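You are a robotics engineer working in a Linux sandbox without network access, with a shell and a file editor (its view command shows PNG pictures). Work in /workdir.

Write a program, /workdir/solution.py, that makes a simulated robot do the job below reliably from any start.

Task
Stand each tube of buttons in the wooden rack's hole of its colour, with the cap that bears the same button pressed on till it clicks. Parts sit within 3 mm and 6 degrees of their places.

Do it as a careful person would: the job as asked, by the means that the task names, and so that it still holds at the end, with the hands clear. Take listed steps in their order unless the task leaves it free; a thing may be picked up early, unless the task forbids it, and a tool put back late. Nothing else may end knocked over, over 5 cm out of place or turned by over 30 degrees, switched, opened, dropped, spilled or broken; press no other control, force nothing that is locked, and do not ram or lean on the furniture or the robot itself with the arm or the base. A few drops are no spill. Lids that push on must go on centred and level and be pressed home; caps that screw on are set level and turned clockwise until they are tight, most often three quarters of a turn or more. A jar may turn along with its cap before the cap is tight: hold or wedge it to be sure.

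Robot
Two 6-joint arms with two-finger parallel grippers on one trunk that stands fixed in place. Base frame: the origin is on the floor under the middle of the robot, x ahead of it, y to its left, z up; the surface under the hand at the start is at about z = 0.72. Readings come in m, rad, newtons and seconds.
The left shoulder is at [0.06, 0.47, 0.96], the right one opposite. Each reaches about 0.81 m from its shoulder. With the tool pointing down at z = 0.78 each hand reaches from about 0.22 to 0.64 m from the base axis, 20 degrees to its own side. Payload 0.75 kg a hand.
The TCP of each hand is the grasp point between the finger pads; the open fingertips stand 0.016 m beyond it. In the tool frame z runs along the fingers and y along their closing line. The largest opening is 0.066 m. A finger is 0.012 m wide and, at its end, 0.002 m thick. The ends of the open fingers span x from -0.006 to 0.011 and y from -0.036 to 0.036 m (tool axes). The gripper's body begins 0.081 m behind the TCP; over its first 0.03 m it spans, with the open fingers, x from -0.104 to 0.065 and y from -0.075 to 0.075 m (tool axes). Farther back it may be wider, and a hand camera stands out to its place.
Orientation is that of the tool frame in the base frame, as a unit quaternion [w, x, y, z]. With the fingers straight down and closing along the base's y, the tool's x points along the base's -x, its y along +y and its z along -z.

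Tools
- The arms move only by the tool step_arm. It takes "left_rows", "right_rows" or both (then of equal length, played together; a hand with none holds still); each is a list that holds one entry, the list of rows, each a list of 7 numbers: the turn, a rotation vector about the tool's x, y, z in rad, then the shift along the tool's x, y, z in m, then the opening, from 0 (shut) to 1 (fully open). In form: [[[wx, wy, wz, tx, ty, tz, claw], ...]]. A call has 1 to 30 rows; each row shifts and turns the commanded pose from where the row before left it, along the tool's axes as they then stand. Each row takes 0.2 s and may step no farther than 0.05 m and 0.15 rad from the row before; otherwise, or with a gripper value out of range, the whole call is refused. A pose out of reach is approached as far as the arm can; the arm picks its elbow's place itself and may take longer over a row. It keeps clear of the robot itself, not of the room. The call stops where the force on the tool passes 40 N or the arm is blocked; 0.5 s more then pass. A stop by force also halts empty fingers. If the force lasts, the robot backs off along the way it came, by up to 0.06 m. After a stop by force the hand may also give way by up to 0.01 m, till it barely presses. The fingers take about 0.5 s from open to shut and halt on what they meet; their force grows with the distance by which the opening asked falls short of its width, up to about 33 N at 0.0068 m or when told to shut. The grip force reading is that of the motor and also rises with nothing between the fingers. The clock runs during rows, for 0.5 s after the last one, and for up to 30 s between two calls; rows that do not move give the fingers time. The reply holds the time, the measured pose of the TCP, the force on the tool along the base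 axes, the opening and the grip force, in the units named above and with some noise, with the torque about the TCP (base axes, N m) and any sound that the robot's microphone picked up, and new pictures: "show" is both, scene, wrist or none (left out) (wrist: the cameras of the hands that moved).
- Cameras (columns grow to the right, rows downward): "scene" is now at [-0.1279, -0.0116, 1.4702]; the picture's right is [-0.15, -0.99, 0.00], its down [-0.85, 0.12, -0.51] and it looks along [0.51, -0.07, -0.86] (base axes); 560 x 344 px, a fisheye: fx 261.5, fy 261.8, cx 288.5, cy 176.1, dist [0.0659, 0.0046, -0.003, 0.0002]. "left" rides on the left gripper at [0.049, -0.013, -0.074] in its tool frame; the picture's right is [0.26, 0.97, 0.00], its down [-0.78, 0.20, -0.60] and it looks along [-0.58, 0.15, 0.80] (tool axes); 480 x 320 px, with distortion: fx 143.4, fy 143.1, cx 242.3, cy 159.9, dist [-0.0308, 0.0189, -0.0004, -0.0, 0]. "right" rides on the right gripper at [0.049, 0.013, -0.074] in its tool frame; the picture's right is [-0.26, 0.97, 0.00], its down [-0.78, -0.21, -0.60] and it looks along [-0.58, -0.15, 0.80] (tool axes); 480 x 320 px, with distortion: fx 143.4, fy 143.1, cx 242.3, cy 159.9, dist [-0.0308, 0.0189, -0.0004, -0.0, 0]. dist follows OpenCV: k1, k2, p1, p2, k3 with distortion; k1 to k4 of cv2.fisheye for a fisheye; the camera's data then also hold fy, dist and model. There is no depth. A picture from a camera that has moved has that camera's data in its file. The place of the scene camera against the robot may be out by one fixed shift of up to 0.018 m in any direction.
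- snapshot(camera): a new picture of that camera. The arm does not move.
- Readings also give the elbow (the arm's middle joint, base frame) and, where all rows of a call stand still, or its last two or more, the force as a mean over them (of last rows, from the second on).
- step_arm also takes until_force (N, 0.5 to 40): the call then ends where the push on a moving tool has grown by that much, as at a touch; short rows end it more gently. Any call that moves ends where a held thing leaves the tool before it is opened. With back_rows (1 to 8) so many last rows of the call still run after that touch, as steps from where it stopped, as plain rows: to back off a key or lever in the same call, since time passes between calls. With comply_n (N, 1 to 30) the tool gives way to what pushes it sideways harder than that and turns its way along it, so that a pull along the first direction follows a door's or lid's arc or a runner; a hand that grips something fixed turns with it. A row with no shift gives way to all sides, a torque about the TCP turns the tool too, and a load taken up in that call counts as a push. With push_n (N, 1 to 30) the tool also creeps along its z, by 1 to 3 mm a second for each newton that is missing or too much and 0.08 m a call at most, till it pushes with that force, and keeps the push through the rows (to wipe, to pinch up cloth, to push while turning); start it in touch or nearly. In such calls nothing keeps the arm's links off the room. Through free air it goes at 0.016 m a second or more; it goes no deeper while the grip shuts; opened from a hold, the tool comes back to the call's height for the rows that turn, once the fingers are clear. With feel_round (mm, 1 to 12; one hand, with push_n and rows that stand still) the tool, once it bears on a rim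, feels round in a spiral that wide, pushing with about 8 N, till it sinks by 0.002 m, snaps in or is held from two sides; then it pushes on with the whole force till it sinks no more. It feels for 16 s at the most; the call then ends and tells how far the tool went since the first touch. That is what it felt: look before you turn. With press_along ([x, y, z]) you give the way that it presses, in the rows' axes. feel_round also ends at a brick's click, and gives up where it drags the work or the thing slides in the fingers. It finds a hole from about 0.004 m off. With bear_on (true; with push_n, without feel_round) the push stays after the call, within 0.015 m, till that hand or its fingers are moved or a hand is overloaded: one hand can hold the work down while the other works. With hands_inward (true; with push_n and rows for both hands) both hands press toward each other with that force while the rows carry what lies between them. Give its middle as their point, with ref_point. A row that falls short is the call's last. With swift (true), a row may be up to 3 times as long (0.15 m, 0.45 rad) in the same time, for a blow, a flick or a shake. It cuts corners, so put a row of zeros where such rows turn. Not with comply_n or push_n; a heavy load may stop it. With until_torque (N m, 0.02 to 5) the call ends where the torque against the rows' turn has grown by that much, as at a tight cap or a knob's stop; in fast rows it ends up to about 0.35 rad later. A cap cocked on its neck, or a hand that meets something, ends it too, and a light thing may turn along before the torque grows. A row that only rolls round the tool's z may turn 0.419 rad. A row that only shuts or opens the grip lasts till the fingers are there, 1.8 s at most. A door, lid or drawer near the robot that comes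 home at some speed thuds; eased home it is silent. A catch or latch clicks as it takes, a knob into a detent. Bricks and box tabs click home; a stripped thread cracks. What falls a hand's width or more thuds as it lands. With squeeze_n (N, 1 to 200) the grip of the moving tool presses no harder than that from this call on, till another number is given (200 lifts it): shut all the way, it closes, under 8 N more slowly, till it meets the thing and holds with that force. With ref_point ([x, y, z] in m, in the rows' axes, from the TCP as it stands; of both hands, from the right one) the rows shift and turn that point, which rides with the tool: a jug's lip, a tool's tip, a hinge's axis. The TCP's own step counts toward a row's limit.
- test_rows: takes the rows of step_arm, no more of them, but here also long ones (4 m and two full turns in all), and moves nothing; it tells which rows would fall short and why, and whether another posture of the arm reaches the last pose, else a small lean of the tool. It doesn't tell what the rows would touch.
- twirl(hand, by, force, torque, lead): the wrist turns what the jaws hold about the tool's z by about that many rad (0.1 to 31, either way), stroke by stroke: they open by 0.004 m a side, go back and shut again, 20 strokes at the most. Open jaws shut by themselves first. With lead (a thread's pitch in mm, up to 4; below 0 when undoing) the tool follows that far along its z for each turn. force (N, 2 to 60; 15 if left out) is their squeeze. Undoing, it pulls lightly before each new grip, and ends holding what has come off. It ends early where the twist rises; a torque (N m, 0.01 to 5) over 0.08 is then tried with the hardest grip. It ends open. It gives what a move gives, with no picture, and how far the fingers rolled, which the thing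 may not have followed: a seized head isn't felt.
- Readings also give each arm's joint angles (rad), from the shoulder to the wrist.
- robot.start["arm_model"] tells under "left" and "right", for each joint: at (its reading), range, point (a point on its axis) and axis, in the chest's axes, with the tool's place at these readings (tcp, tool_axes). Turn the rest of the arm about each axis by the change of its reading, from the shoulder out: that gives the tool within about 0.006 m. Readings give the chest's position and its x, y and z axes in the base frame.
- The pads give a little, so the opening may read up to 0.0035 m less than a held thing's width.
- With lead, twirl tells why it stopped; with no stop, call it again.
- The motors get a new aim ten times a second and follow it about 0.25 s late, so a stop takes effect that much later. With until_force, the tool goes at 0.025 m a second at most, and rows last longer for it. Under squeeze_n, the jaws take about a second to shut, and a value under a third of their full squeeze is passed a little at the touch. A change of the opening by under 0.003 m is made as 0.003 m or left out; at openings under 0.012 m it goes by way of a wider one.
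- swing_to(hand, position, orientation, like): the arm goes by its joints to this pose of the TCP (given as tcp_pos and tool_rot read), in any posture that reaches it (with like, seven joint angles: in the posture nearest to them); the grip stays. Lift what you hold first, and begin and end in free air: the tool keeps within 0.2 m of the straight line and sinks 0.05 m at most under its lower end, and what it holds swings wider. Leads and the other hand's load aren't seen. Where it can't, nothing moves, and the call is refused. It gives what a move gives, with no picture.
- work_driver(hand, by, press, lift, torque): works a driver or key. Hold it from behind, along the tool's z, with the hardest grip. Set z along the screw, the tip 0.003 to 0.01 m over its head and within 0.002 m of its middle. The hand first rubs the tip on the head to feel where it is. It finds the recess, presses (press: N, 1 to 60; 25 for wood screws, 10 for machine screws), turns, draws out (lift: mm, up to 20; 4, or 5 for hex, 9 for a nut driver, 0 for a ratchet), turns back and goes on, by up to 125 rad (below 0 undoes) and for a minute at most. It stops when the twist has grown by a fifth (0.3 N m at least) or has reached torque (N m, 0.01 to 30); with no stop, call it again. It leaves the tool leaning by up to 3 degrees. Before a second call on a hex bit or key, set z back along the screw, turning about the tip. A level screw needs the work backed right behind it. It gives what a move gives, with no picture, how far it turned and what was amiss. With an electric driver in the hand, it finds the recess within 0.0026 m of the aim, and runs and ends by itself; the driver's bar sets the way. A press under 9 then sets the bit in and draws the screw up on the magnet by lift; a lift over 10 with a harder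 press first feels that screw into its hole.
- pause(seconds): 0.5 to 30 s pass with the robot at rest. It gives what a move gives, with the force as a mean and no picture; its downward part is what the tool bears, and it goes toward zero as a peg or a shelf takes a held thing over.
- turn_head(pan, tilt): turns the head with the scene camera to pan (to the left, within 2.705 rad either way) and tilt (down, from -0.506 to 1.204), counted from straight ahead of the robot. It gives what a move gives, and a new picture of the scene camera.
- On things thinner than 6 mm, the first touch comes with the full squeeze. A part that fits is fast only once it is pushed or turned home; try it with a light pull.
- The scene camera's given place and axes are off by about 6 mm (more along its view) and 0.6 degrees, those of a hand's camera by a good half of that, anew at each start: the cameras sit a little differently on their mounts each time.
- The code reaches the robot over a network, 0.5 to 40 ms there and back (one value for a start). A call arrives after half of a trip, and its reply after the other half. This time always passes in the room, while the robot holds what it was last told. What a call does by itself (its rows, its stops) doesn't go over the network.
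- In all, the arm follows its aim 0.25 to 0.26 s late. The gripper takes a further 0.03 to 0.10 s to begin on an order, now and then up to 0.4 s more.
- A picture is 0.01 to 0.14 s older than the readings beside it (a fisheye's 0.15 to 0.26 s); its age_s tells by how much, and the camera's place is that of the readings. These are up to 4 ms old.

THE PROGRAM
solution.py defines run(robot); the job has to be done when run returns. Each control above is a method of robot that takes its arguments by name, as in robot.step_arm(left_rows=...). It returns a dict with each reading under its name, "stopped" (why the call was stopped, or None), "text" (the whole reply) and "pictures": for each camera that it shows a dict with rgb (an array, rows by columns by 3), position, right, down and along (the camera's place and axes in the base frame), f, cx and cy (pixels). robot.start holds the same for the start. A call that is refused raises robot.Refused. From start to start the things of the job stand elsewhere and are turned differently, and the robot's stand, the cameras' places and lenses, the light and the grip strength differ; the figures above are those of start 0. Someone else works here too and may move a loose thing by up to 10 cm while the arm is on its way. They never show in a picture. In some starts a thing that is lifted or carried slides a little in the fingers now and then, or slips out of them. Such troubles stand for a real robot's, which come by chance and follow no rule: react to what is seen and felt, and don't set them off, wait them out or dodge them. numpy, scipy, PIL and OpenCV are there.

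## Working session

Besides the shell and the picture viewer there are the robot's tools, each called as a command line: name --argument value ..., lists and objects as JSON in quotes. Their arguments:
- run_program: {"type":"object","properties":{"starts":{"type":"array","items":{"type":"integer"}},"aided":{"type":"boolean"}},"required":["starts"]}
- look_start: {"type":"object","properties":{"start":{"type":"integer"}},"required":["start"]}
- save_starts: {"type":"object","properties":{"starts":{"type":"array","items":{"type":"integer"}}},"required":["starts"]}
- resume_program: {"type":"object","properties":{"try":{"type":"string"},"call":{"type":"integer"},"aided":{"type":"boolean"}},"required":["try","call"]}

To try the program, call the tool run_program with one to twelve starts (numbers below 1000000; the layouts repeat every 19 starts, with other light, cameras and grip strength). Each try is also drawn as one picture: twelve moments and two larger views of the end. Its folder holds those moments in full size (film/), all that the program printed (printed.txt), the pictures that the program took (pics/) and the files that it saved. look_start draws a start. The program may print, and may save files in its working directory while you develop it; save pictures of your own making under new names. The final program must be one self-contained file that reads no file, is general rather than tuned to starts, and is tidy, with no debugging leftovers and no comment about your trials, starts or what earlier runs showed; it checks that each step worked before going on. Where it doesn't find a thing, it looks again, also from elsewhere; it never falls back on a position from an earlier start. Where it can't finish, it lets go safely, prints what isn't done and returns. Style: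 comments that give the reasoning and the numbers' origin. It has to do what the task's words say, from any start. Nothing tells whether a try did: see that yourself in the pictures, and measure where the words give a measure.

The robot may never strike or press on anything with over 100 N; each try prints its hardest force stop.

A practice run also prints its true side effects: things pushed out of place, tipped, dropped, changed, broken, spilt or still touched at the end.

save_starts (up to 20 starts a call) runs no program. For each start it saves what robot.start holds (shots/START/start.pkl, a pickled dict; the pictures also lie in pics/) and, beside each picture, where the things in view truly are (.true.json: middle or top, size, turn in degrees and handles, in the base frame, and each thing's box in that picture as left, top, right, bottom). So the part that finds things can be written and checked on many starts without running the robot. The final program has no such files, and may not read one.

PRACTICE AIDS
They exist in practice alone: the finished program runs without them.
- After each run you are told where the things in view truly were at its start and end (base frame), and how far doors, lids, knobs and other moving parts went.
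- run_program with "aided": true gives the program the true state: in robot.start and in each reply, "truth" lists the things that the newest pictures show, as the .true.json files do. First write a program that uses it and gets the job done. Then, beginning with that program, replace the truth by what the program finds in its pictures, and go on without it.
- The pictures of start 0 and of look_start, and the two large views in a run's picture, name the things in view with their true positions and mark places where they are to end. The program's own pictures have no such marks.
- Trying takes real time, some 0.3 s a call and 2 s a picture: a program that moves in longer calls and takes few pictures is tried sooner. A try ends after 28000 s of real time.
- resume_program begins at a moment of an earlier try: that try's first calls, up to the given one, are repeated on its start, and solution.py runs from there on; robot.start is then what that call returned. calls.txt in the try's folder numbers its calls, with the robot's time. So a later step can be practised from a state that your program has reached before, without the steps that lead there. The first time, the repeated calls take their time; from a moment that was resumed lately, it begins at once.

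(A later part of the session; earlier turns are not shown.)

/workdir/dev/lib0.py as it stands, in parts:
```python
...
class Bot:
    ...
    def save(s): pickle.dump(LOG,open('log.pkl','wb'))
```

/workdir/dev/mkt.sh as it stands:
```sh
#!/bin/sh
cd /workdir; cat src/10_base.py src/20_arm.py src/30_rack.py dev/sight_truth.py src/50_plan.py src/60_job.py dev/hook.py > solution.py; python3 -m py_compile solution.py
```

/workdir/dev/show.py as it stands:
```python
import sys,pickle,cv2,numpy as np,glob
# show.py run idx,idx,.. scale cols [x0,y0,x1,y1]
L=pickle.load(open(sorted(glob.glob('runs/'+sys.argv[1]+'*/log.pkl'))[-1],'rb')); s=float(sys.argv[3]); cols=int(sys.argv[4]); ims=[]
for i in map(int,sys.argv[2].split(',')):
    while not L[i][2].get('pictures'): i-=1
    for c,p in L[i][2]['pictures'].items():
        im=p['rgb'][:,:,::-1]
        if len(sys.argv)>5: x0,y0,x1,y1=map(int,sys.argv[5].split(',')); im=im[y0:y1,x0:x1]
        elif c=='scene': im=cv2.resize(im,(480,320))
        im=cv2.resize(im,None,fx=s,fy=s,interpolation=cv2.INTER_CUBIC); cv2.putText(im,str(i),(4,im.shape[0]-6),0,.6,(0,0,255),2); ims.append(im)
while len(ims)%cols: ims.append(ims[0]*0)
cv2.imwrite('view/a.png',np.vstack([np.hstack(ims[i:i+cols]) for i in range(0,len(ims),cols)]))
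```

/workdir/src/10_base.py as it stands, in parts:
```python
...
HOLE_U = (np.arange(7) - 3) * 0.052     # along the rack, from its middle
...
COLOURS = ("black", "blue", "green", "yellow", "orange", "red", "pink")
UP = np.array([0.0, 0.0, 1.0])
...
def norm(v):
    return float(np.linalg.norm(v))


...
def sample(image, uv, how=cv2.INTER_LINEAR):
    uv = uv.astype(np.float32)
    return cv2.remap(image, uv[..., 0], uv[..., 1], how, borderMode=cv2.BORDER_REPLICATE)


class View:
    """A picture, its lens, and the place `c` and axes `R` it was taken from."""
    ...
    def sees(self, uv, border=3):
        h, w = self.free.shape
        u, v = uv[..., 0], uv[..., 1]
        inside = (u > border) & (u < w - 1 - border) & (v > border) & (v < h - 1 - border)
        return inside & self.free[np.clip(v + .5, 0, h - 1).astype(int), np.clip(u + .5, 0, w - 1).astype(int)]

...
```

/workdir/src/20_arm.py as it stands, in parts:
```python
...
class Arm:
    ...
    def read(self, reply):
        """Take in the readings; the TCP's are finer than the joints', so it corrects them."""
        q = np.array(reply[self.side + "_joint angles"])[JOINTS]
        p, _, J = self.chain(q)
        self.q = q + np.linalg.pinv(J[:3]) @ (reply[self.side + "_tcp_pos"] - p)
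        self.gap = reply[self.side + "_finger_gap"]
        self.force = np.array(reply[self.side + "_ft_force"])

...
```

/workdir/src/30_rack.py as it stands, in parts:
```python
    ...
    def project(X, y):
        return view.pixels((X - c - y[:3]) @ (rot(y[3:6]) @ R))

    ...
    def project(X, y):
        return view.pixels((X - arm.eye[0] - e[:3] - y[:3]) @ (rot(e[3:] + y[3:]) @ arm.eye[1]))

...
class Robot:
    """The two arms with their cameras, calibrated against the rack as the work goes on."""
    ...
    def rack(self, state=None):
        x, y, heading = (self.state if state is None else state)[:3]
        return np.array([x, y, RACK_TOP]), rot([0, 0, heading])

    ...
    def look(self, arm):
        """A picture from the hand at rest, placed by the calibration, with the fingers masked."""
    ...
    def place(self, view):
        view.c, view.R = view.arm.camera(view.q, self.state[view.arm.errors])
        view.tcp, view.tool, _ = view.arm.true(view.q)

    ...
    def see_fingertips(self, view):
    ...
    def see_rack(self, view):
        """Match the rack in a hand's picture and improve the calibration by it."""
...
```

View /workdir/view/a.png

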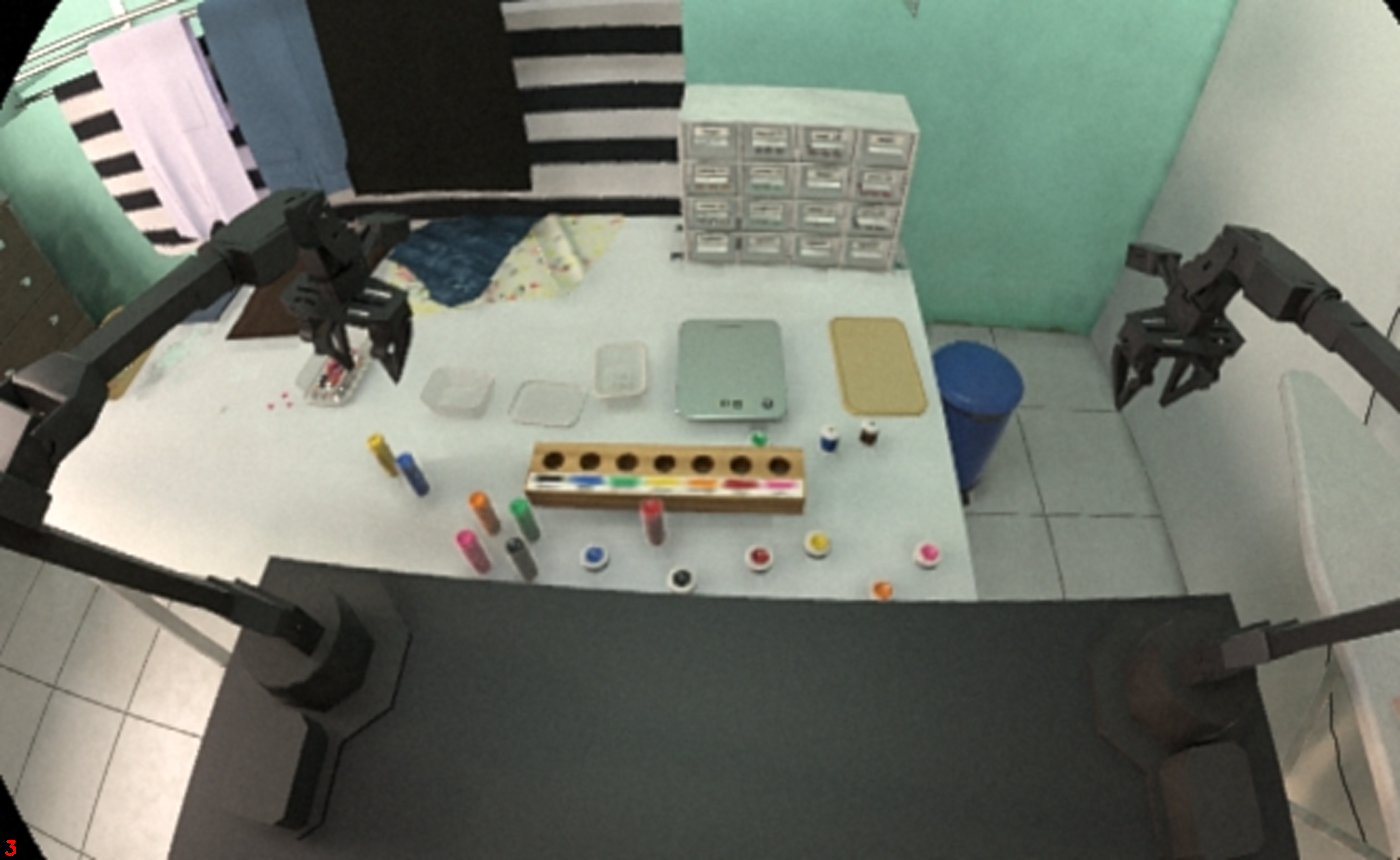

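```bash
cd /workdir && python3 dev/show.py 012_start11 5,7,13,15,17,20,28,30,32 1.25 3
```

```text
(no output)
```

View /workdir/view/a.png

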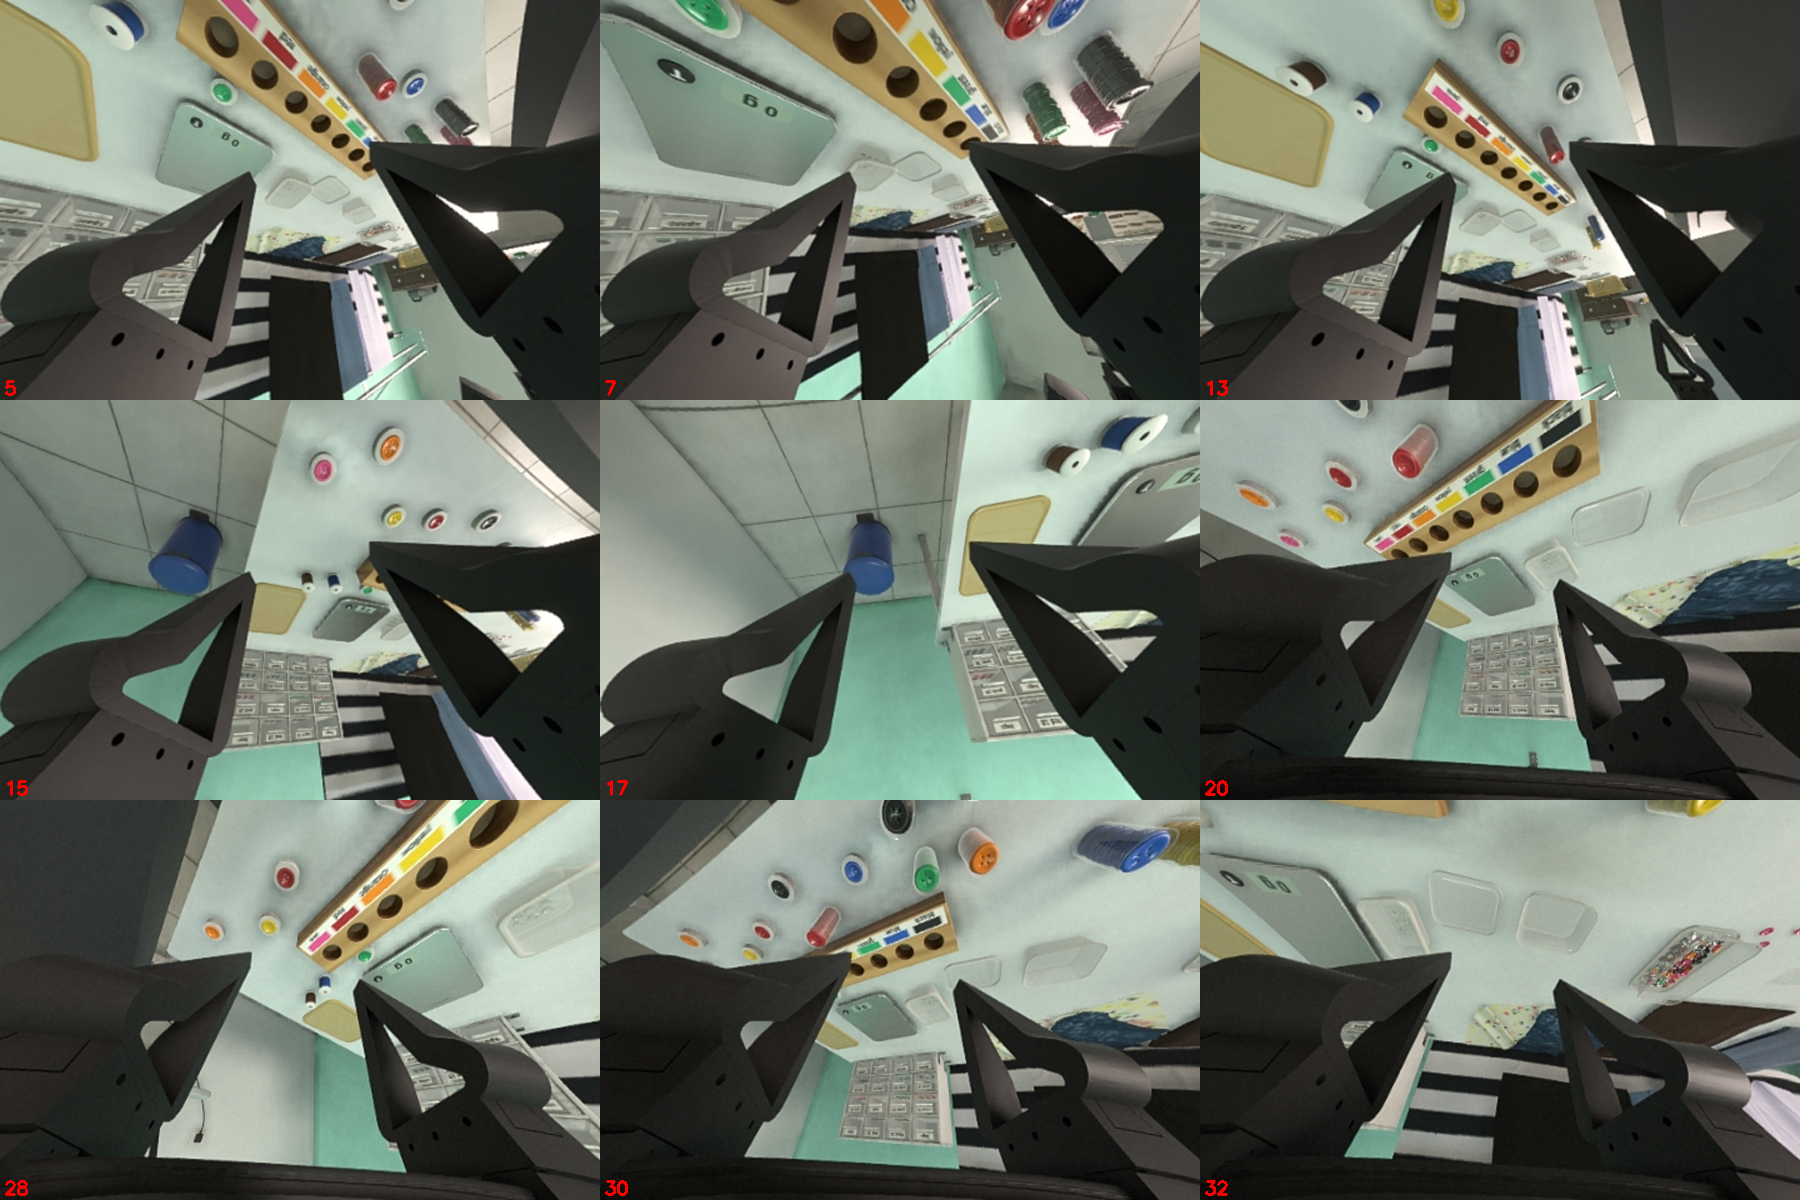

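```bash
cd /workdir && python3 dev/show.py 012_start11 36,40,42,44,47,56,59,62,248,251,256,258,263,281,284,287 1.3 4 80,0,420,230; grep -n -E "PLAN|HOME" runs/012_start11/dbg.txt | cut -c1-120 | head -30
```

```text
15:[32] PLAN red tube left 0.09872 0.2 None [0.308, 0.126]
23:[56] HOME red tube [0.2, -0.2, 0.0] 0
24:[56] PLAN yellow tube left 0.1449 0.1 None [0.393, 0.544]
33:[83] HOME yellow tube [1.2, -0.2, 0.0] 0
34:[83] PLAN blue tube left 0.1802 0 None [0.362, 0.483]
45:[111] HOME blue tube [0.2, 0.8, 0.0] 0
46:[111] PLAN black tube left 0.3103 0 None [0.243, 0.288]
56:[136] HOME black tube [0.3, -0.2, 0.0] 0
57:[136] PLAN green tube left 0.2054 0 None [0.3, 0.297]
66:[161] HOME green tube [0.2, 0.8, 0.0] 0
67:[161] PLAN orange tube left 0.2624 0 None [0.306, 0.355]
76:[185] HOME orange tube [1.2, -0.2, 0.0] 0
77:[185] PLAN pink tube left 0.835 0.4 None [0.247, 0.356]
85:[211] HOME pink tube [0.1, -0.2, 0.0] 0
86:[211] PLAN red cap left 0.03353 0.2 None [0.28, -0.011]
100:[245] HOME red cap [0.1, -0.2, 0.0] 0
101:[245] PLAN yellow cap left 0.2903 0.4 None [0.304, -0.088]
119:[281] HOME yellow cap [0.2, 0.8, 0.0] 0
120:[281] PLAN blue cap left 0.6386 -0.1 None [0.27, 0.203]
137:[315] HOME blue cap [0.2, 0.8, 0.0] 0
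138:[315] PLAN black cap left 0.8269 0.4 None [0.244, 0.086]
158:[360] HOME black cap [0.3, -0.2, 0.0] 0
159:[360] PLAN pink cap right 0.4761 0.4 None [0.292, -0.236]
176:[403] HOME pink cap [0.1, -0.2, 0.0] 0
177:[403] PLAN orange cap right 0.9042 0.6 None [0.236, -0.168]
200:[449] HOME orange cap [0.2, -1.2, 0.0] 0
```

View /workdir/view/a.png

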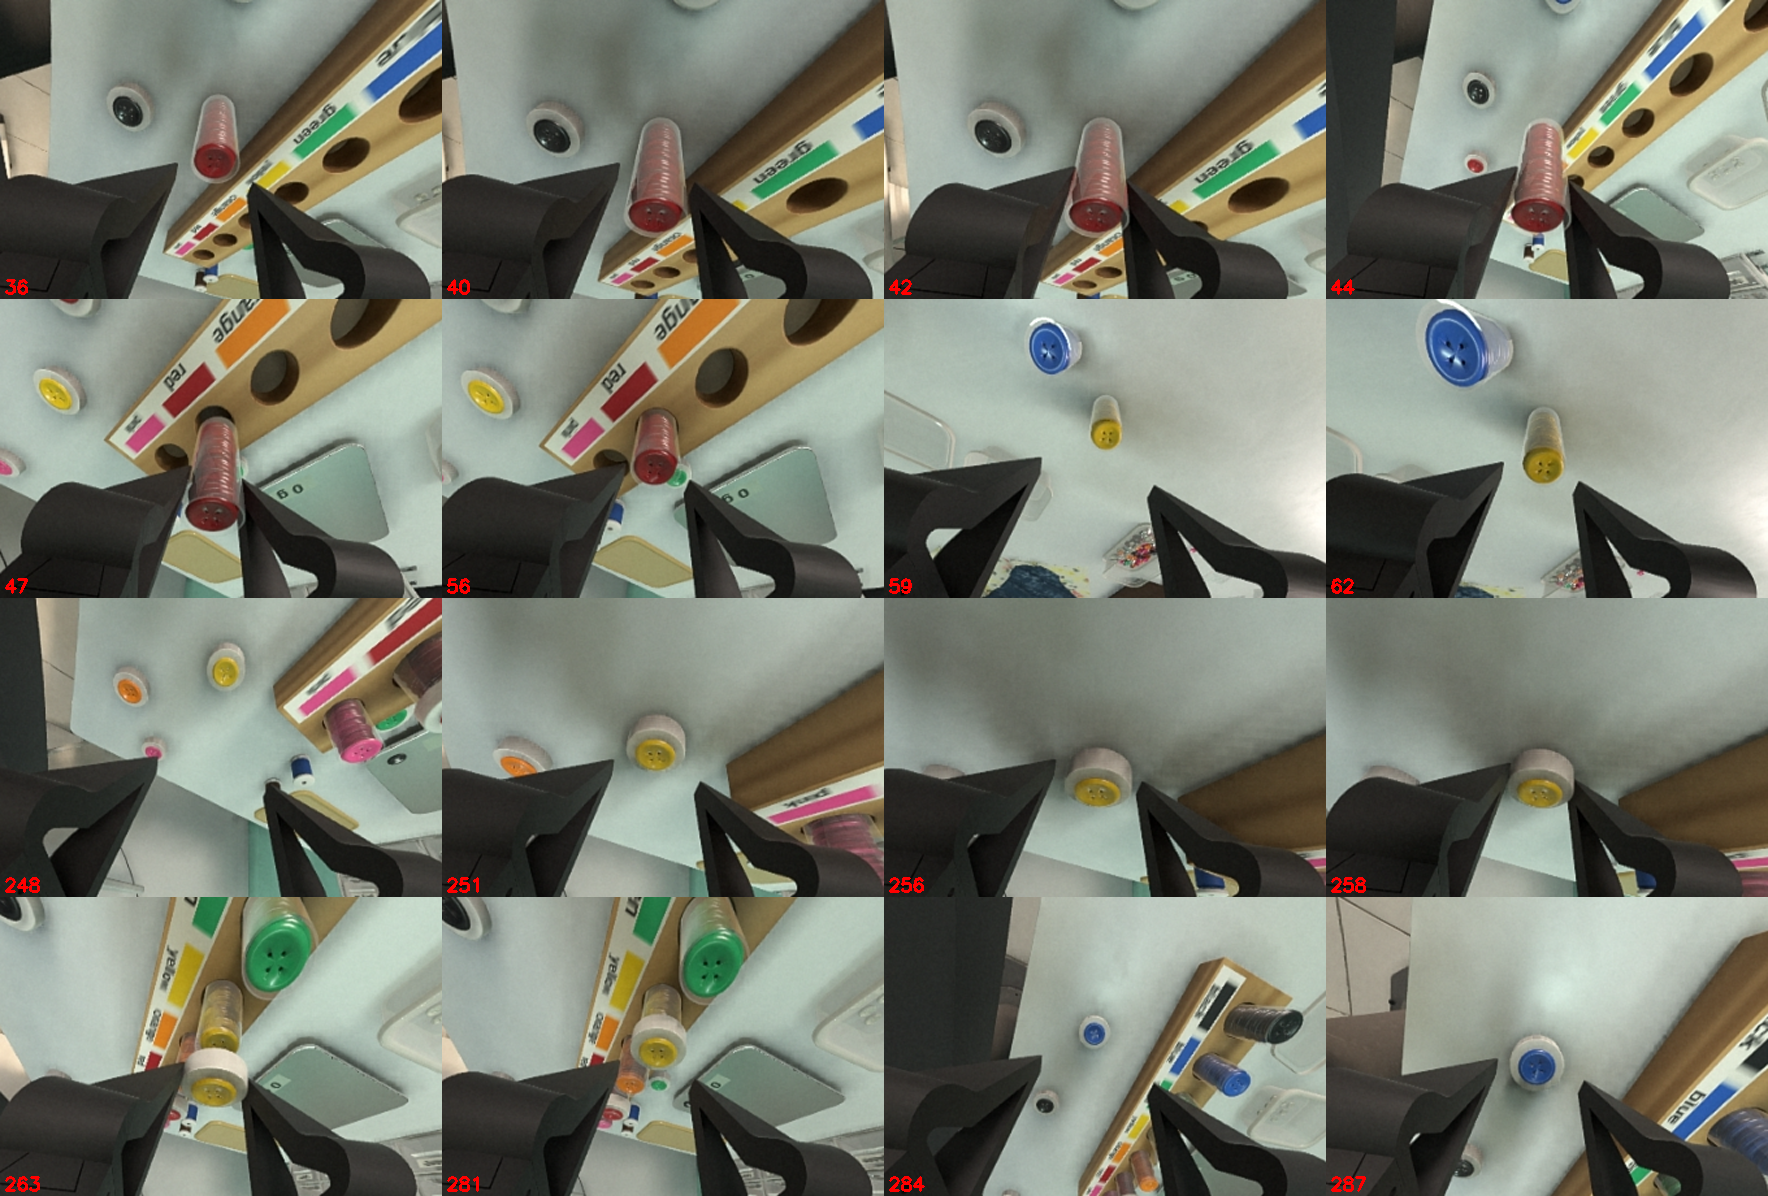

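```bash
cd /workdir && cat > dev/ds.py <<'E'
"""replay logs: calibrated views + truth -> dev/DS/<run>.pkl"""
import sys,pickle,glob,os,numpy as np
exec(''.join(open('src/'+f).read() for f in ('10_base.py','20_arm.py','30_rack.py')))
os.makedirs('dev/DS',exist_ok=True)
for f in sys.argv[1:]:
    L=pickle.load(open(f+'/log.pkl','rb'))
    class F: start=L[0][2]
    fake=F(); job=Robot(fake); T={}; out=[]; n={'left':0,'right':0}; opening={'left':1,'right':1}
    for t in L[0][2]['truth']: T[t['name']]=t
    r=T['tube rack']; job.state[:3]=*r['centre'][:2],np.radians(r['yaw']); job.spread[:3,:3]=np.diag([.0005,.0005,.005])**2
    spools={}
    for i,(name,a,rep) in enumerate(L):
        if i==0 or 'refused' in rep: continue
        for s in opening:
            if s+'_rows' in a: opening[s]=a[s+'_rows'][0][-1][6]
        for arm in job.arms:
            if arm.side+'_joint angles' in rep: arm.read(rep)
        if not rep.get('pictures'): continue
        now={t['name']:t for t in rep['truth']}; T.update(now)
        for t in rep['truth']:
            if 'spool' in t['name']: spools[tuple(np.round(t['centre'][:2],2))]=t
        cam=list(rep['pictures'])[0]; d=dict(i=i,cam=cam,pic=rep['pictures'][cam],T=dict(T),now=set(now),spools=list(spools.values()))
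        if cam!='scene':
            arm=job.arms[cam=='right']; fake.snapshot=lambda **k: rep
            v=job.look(arm)
            if n[cam]<2: job.see_fingertips(v); job.place(v)
            n[cam]+=1; ok=job.see_rack(v)
            d.update(q=v.q,gap=v.gap,ok=ok,state=job.state.copy(),spread=job.spread.copy(),n=n[cam],shut=opening[cam]==0,match=getattr(v,'match',None))
        d['qs']=[arm.q.copy() for arm in job.arms]
        out.append(d)
    last={d['cam']:d['state'] for d in out if d.get('n')==7}
    for d in out:
        if d.get('n',9)<7: d['state']=last[d['cam']]
    pickle.dump((L[0][2],out),open('dev/DS/'+os.path.basename(f)+'.pkl','wb')); print(f,len(out),sum(d.get('ok',0) for d in out),flush=True)
E
(python3 dev/ds.py runs/011_start0 runs/011_start10 runs/012_start1 runs/012_start11 runs/012_start17 & python3 dev/ds.py runs/012_start2 runs/012_start3 runs/012_start4 runs/012_start5 runs/012_start7; wait); cat > dev/dl.py <<'E'
import sys,pickle,glob,os,time,numpy as np
def src(*fs): return ''.join(open('/workdir/src/'+f).read() for f in fs)
exec(src('10_base.py','20_arm.py','30_rack.py'))
np.set_printoptions(precision=2,suppress=True,linewidth=200)
def runs(pat='*'): return sorted(os.path.basename(f)[:-4] for f in glob.glob('/workdir/dev/DS/%s.pkl'%pat))
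def load(run,cls=None):
    start,D=pickle.load(open('/workdir/dev/DS/%s.pkl'%run,'rb'))
    class F: pass
    fake=F(); fake.start=start; job=(cls or Robot)(fake); return job,D
def mkview(job,d):
    if d['cam']=='scene': return View(d['pic'])
    arm=job.arms[d['cam']=='right']; job.state=d['state'].copy(); job.spread=d['spread'].copy(); arm.q=d['q']; arm.gap=d['gap']
    job.robot.snapshot=lambda **k:{'pictures':{d['cam']:d['pic']}}
    return Robot.look(job,arm)
def truth(d,c,k):
    t=d['T'].get('%s button %s'%(c,k)); return None if t is None else np.array(t['centre'])
def sheet(ims,cols,name='a'):
    ims=list(ims)
    while len(ims)%cols: ims.append(ims[0]*0)
    cv2.imwrite('/workdir/view/%s.png'%name,np.vstack([np.hstack(ims[i:i+cols]) for i in range(0,len(ims),cols)]))
def crop(v,c,w,h,s,pts=(),gain=1):
    x0,y0=int(c[0]-w/2),int(c[1]-h/2); P=np.pad(v.rgb,((400,400),(400,400),(0,0)))
    im=cv2.resize(np.uint8(np.clip(P[y0+400:y0+400+h,x0+400:x0+400+w,::-1]*gain,0,255)),None,fx=s,fy=s,interpolation=cv2.INTER_CUBIC)
    for uv,col in pts:
        for p in np.reshape(uv,(-1,2)): cv2.circle(im,tuple(np.int32(((p-[x0,y0]+.5)*s-.5)*16)),10,col,-1,cv2.LINE_AA,4)
    return im
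def label(im,t): cv2.putText(im,t,(3,13),0,.45,(0,0,0),3); cv2.putText(im,t,(3,13),0,.45,(255,255,255),1); return im
def heldthing(d,v):
    if not d.get('shut') or d['gap']<.02: return None
    k='tube' if d['gap']<.032 else 'cap'
    return min(COLOURS,key=lambda c:norm(truth(d,c,k)-v.tcp)),k
E
```

```text
runs/012_start2 119 88
runs/011_start0 133 89
runs/011_start10 125 74
runs/012_start3 143 107
runs/012_start1 142 99
runs/012_start4 154 111
runs/012_start11 106 71
runs/012_start5 137 89
runs/012_start17 139 81
runs/012_start7 151 108
```

```bash
cd /workdir && cat > dev/v1.py <<'E'
exec(open('dev/dl.py').read())
ims=[]; rng=np.random.default_rng(1)
for run in runs():
    job,D=load(run); c=[]
    for d in D:
        if d['cam']=='scene' or not d['shut']: continue
        v=mkview(job,d); h=heldthing(d,v)
        if h and h[1]=='tube': c.append((d,v,h))
    for j in rng.choice(len(c),2,replace=False):
        d,v,h=c[j]; t=truth(d,*h); ims.append(label(crop(v,v.project(t+[0,0,.015]),80,120,3),'%s %d %s'%(run[-2:],d['i'],h[0])))
sheet(ims[:21],7)
E
python3 dev/v1.py
```

```text
(no output)
```

View /workdir/view/a.png

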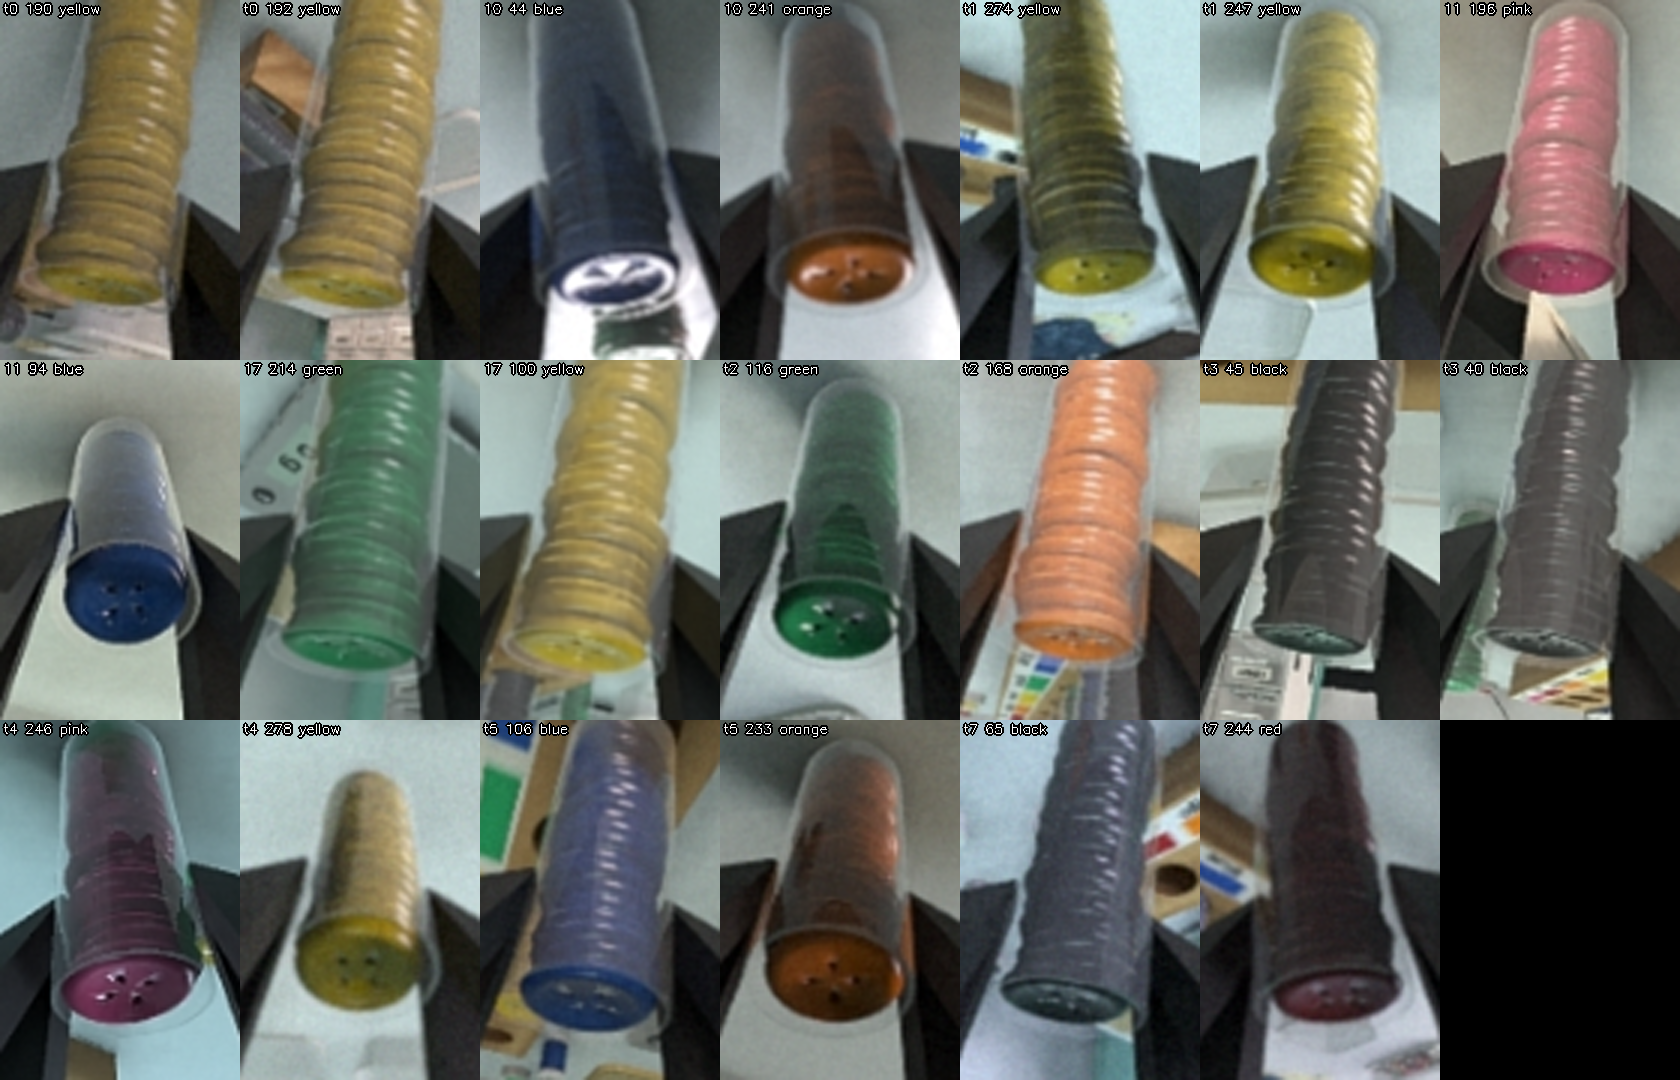

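```bash
cd /workdir && cat > dev/v2.py <<'E'
exec(open('dev/dl.py').read())
ims=[]; rng=np.random.default_rng(2)
for run in runs():
    job,D=load(run); c=[]
    for j,d in enumerate(D[:-1]):
        if d['cam']=='scene' or d['shut'] or not D[j+1].get('shut'): continue
        v=mkview(job,D[j+1]); h=heldthing(D[j+1],v)
        if h and h[1]=='tube': c.append((d,mkview(job,d),h))
    for j in rng.choice(len(c),2,replace=False):
        d,v,h=c[j]; t=truth(d,*h)
        a=crop(v,v.project(t-[0,0,.04]),56,44,6); b=crop(v,v.project(t+[0,0,.04]),84,66,4)
        ims.append(label(np.vstack([a,b]),'%s %d %s'%(run[-2:],d['i'],h[0])))
sheet(ims[:15],5)
E
python3 dev/v2.py
```

```text
(no output)
```

View /workdir/view/a.png

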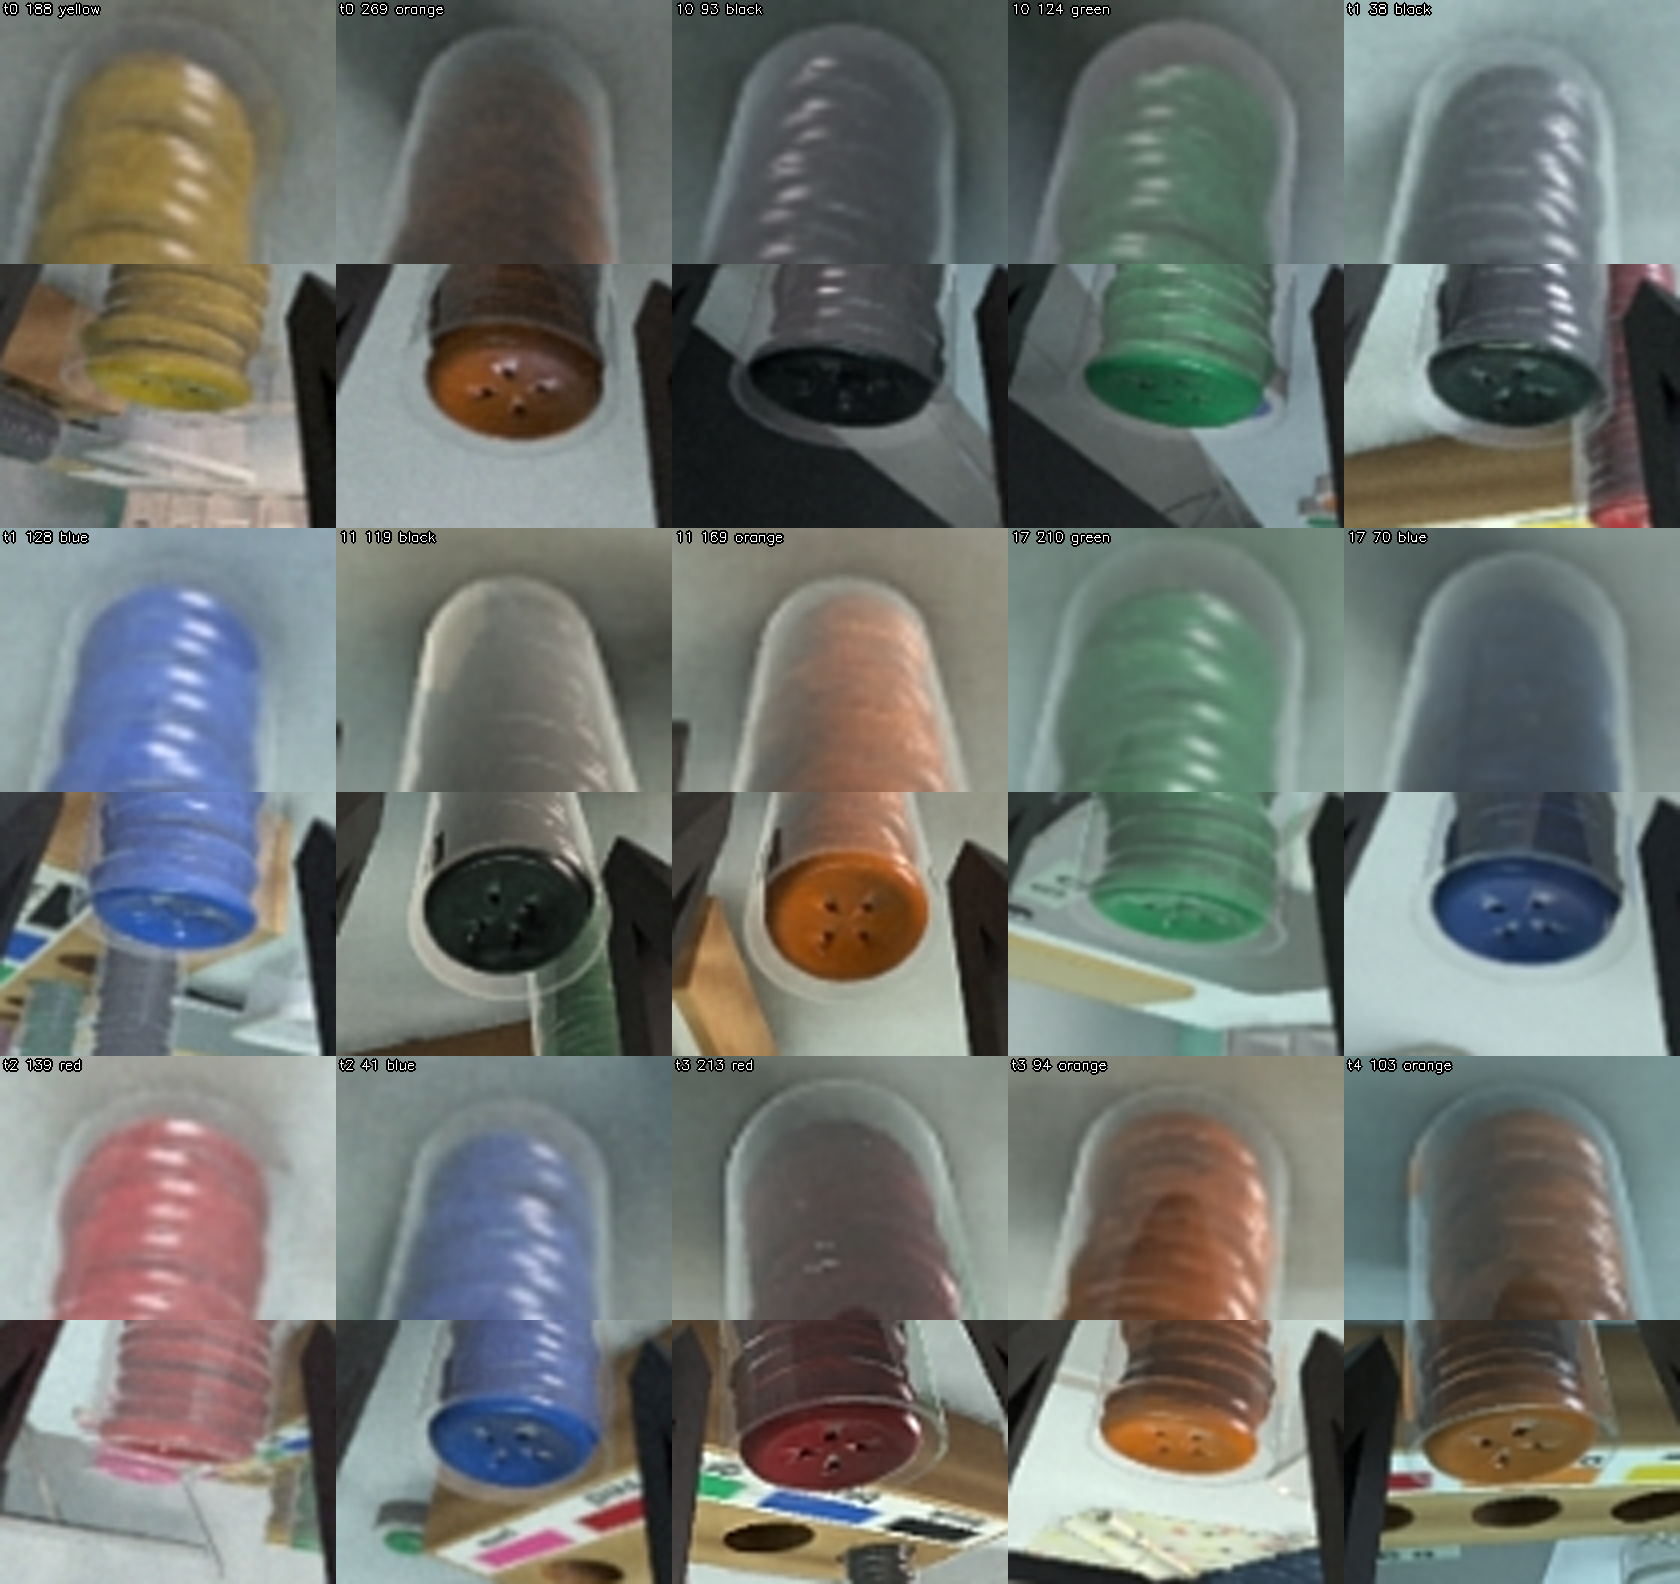

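```bash
cd /workdir && cat > dev/c1.py <<'E'
exec(open('dev/dl.py').read())
G=np.stack(np.meshgrid(np.arange(.2,.62,.01),np.arange(-.25,.6,.01),[.72]),-1).reshape(-1,3)
ang=np.arange(8)*np.pi/4; ring=np.c_[np.cos(ang),np.sin(ang),0*ang]
rows=[]; W={}
for run in runs():
    job,D=load(run)
    for d in D[:60]:
        v=mkview(job,d); uv=v.project(G); k=v.sees(uv)
        if k.sum()<20: continue
        col=sample(v.rgb,uv[k][None])[0]; white=np.median(col,0); W.setdefault((run,d['cam']),[]).append(white)
        if d['cam']=='scene': continue
        def add(cls,ci,X):
            uv=v.project(X)
            if v.sees(uv).all() and norm(X[0]-v.c)<.45: rows.append((cls,ci,norm(X[0]-v.c),*np.median(sample(v.rgb,uv[None])[0],0),*white))
        for ci,c in enumerate(COLOURS):
            t=truth(d,c,'tube')
            if t is not None and t[2]<.762: add(0,ci,t+[0,0,.038]+.007*ring); add(1,ci,t+np.outer(np.linspace(-.02,.01,8),UP))
            t=truth(d,c,'cap')
            if t is not None and t[2]<.73: add(2,ci,t+[0,0,.010]+.007*ring); add(4,0,t+[0,0,.008]+.016*ring)
            o,Q=job.rack()
            if d['n']<8: add(3,ci,o+(np.array([HOLE_U[ci],-.0215,0])+ring*[.012,.003,0])@Q.T); add(5,0,o+(np.array([HOLE_U[ci],.034,0])+ring*[.012,.003,0])@Q.T)
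rows=np.array(rows); np.save('dev/col.npy',rows)
for k,w in W.items(): w=np.array(w); print(k,np.median(w,0).round(),np.percentile(w[:,1],[5,95]).round(),(np.percentile(w[:,[0,2]]/w[:,1:2],[5,95],axis=0)).T.ravel())
for cls,n in enumerate(['top','side','cap','patch','ring','wood']):
    for ci in range(7):
        r=rows[(rows[:,0]==cls)&(rows[:,1]==ci)]
        if not len(r): continue
        c=r[:,3:6]/r[:,6:9]; a=c[:,0]-c[:,1]/2-c[:,2]/2; b=(c[:,1]-c[:,2])*.866; hue=(np.degrees(np.arctan2(b,a))+60)%360-60; sat=1-c.min(1)/c.max(1); P=[3,15,50,85,97]
        print(n,COLOURS[ci],len(r),'hue',np.percentile(hue,P).round(),'sat',np.percentile(sat,P),'val',np.percentile(c.max(1),P))
E
python3 dev/c1.py
```

```text
('011_start0', 'scene') [139. 149. 146.] [149. 149.] [0.93 0.94 0.98 0.98]
('011_start0', 'right') [122. 125. 118.] [ 74. 156.] [0.93 1.12 0.75 1.01]
('011_start0', 'left') [113. 107.  86.] [ 90. 143.] [0.93 1.13 0.69 0.99]
('011_start10', 'scene') [157. 164. 168.] [164. 164.] [0.96 0.96 1.02 1.02]
('011_start10', 'right') [168. 178. 181.] [104. 221.] [0.94 1.06 1.01 1.03]
('011_start10', 'left') [142. 153. 156.] [119. 179.] [0.9  1.02 0.85 1.03]
('012_start1', 'scene') [177. 199. 198.] [199. 199.] [0.89 0.89 0.99 0.99]
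('012_start1', 'right') [172. 183. 182.] [150. 226.] [0.88 0.98 0.85 1.01]
('012_start1', 'left') [156. 164. 160.] [134. 204.] [0.89 1.05 0.75 1.04]
('012_start11', 'scene') [168. 171. 158.] [171. 171.] [0.98 0.98 0.92 0.92]
('012_start11', 'right') [170. 179. 165.] [167. 184.] [0.93 1.   0.89 0.93]
('012_start11', 'left') [162. 168. 157.] [136. 186.] [0.93 1.05 0.83 0.94]
('012_start17', 'scene') [160. 168. 157.] [168. 168.] [0.95 0.95 0.94 0.94]
('012_start17', 'right') [153. 156. 150.] [ 97. 193.] [0.92 1.12 0.7  0.98]
('012_start17', 'left') [158. 168. 158.] [123. 199.] [0.89 1.08 0.68 0.98]
('012_start2', 'scene') [179. 197. 195.] [197. 197.] [0.91 0.91 0.99 0.99]
('012_start2', 'right') [210. 220. 214.] [188. 230.] [0.92 0.99 0.88 0.98]
('012_start2', 'left') [160. 168. 164.] [142. 201.] [0.91 1.08 0.87 0.99]
('012_start3', 'scene') [179. 191. 185.] [191. 191.] [0.94 0.94 0.97 0.97]
('012_start3', 'right') [179. 175. 162.] [118. 234.] [0.94 1.12 0.74 0.98]
('012_start3', 'left') [181. 192. 183.] [135. 213.] [0.93 1.06 0.7  0.96]
('012_start4', 'scene') [142. 162. 161.] [162. 162.] [0.88 0.88 1.   1.  ]
('012_start4', 'right') [142. 172. 176.] [142. 197.] [0.81 0.91 0.92 1.04]
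('012_start4', 'left') [147. 157. 156.] [124. 175.] [0.91 1.06 0.78 1.  ]
('012_start5', 'scene') [149. 164. 162.] [164. 164.] [0.9  0.9  0.98 0.98]
('012_start5', 'right') [142. 151. 144.] [120. 171.] [0.91 1.05 0.71 0.96]
('012_start5', 'left') [136. 139. 131.] [ 99. 174.] [0.94 1.11 0.67 0.97]
('012_start7', 'scene') [136. 147. 151.] [147. 147.] [0.92 0.92 1.03 1.03]
('012_start7', 'right') [128. 129. 128.] [106. 155.] [0.92 1.08 0.85 1.05]
('012_start7', 'left') [152. 157. 157.] [116. 206.] [0.9  1.03 0.92 1.1 ]
top black 73 hue [-27. 166. 188. 206. 235.] sat [0.03 0.06 0.15 0.25 0.33] val [0.15 0.21 0.27 0.67 0.87]
top blue 85 hue [219. 220. 222. 226. 240.] sat [0.18 0.51 0.64 0.71 0.74] val [0.52 0.63 0.87 1.04 1.2 ]
top green 119 hue [115. 147. 152. 160. 190.] sat [0.12 0.41 0.61 0.7  0.74] val [0.59 0.73 0.92 1.07 1.35]
top yellow 75 hue [45. 47. 50. 52. 57.] sat [0.27 0.55 0.73 0.81 0.86] val [0.67 0.92 1.09 1.24 1.37]
top orange 93 hue [11. 22. 27. 30. 32.] sat [0.13 0.54 0.76 0.82 0.84] val [0.7  0.93 1.14 1.33 1.46]
top red 115 hue [-20.  -8.  -3.  -1.   1.] sat [0.15 0.34 0.59 0.68 0.72] val [0.45 0.58 0.85 0.98 1.21]
top pink 140 hue [-44. -29. -23. -20. -14.] sat [0.21 0.44 0.58 0.63 0.66] val [0.48 0.79 1.06 1.23 1.31]
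side black 86 hue [-43.  12. 206. 254. 288.] sat [0.01 0.04 0.08 0.14 0.24] val [0.24 0.37 0.57 0.77 0.87]
side blue 101 hue [215. 219. 225. 235. 247.] sat [0.15 0.19 0.29 0.38 0.59] val [0.32 0.43 0.55 0.93 1.4 ]
side green 139 hue [106. 141. 154. 182. 215.] sat [0.14 0.19 0.29 0.41 0.52] val [0.38 0.43 0.68 0.98 1.24]
side yellow 82 hue [-17.  38.  44.  47.  51.] sat [0.2  0.34 0.47 0.56 0.62] val [0.4  0.5  0.64 1.13 1.21]
side orange 114 hue [ 2. 14. 18. 22. 41.] sat [0.1  0.29 0.4  0.55 0.63] val [0.39 0.5  0.63 1.07 1.32]
side red 135 hue [-42. -16.  -3.   2. 190.] sat [0.09 0.14 0.26 0.35 0.43] val [0.29 0.4  0.53 0.94 1.09]
side pink 163 hue [-41. -27. -19. -14.  -8.] sat [0.15 0.23 0.37 0.48 0.59] val [0.44 0.52 0.64 1.04 1.28]
cap black 68 hue [-32.  98. 189. 212. 220.] sat [0.02 0.04 0.13 0.29 0.46] val [0.22 0.26 0.33 0.6  0.98]
cap blue 62 hue [162. 220. 222. 224. 228.] sat [0.28 0.6  0.67 0.73 0.79] val [0.65 0.81 0.91 1.13 1.53]
cap green 76 hue [  9. 147. 151. 169. 183.] sat [0.14 0.38 0.6  0.68 0.71] val [0.73 0.77 0.86 1.01 1.21]
cap yellow 101 hue [44. 47. 50. 54. 57.] sat [0.26 0.53 0.69 0.78 0.83] val [0.59 1.06 1.17 1.31 1.76]
cap orange 76 hue [ 16.  22.  25.  31. 157.] sat [0.15 0.33 0.61 0.76 0.85] val [0.55 1.03 1.17 1.26 1.37]
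cap red 67 hue [-50. -14.  -2.  -0. 238.] sat [0.24 0.37 0.56 0.65 0.69] val [0.64 0.69 0.8  0.93 1.31]
cap pink 74 hue [-39. -31. -26. -22. 284.] sat [0.24 0.5  0.55 0.61 0.65] val [0.84 1.02 1.14 1.22 1.43]
patch black 85 hue [-34.  70. 186. 219. 247.] sat [0.04 0.06 0.12 0.18 0.26] val [0.16 0.22 0.3  0.54 0.78]
patch blue 99 hue [220. 221. 222. 225. 229.] sat [0.41 0.54 0.7  0.74 0.76] val [0.83 0.87 1.   1.19 1.64]
patch green 90 hue [145. 148. 151. 155. 171.] sat [0.41 0.56 0.65 0.71 0.73] val [0.83 0.88 0.98 1.06 1.19]
patch yellow 92 hue [50. 51. 53. 57. 60.] sat [0.59 0.66 0.75 0.81 0.84] val [1.12 1.19 1.24 1.35 1.43]
patch orange 82 hue [26. 27. 30. 32. 33.] sat [0.62 0.68 0.76 0.82 0.85] val [1.14 1.19 1.28 1.34 1.41]
patch red 81 hue [-14. -10.  -3.  -1.   2.] sat [0.48 0.59 0.67 0.71 0.72] val [0.72 0.78 0.86 0.95 1.01]
patch pink 78 hue [-52. -39. -27. -23. 294.] sat [0.44 0.51 0.59 0.61 0.62] val [0.91 1.01 1.17 1.28 1.35]
ring black 460 hue [-28.  20. 182. 227. 274.] sat [0.01 0.03 0.07 0.25 0.42] val [0.81 0.98 1.1  1.4  1.85]
wood black 585 hue [25. 35. 37. 41. 45.] sat [0.09 0.25 0.39 0.43 0.45] val [0.91 0.98 1.06 1.13 1.2 ]
```

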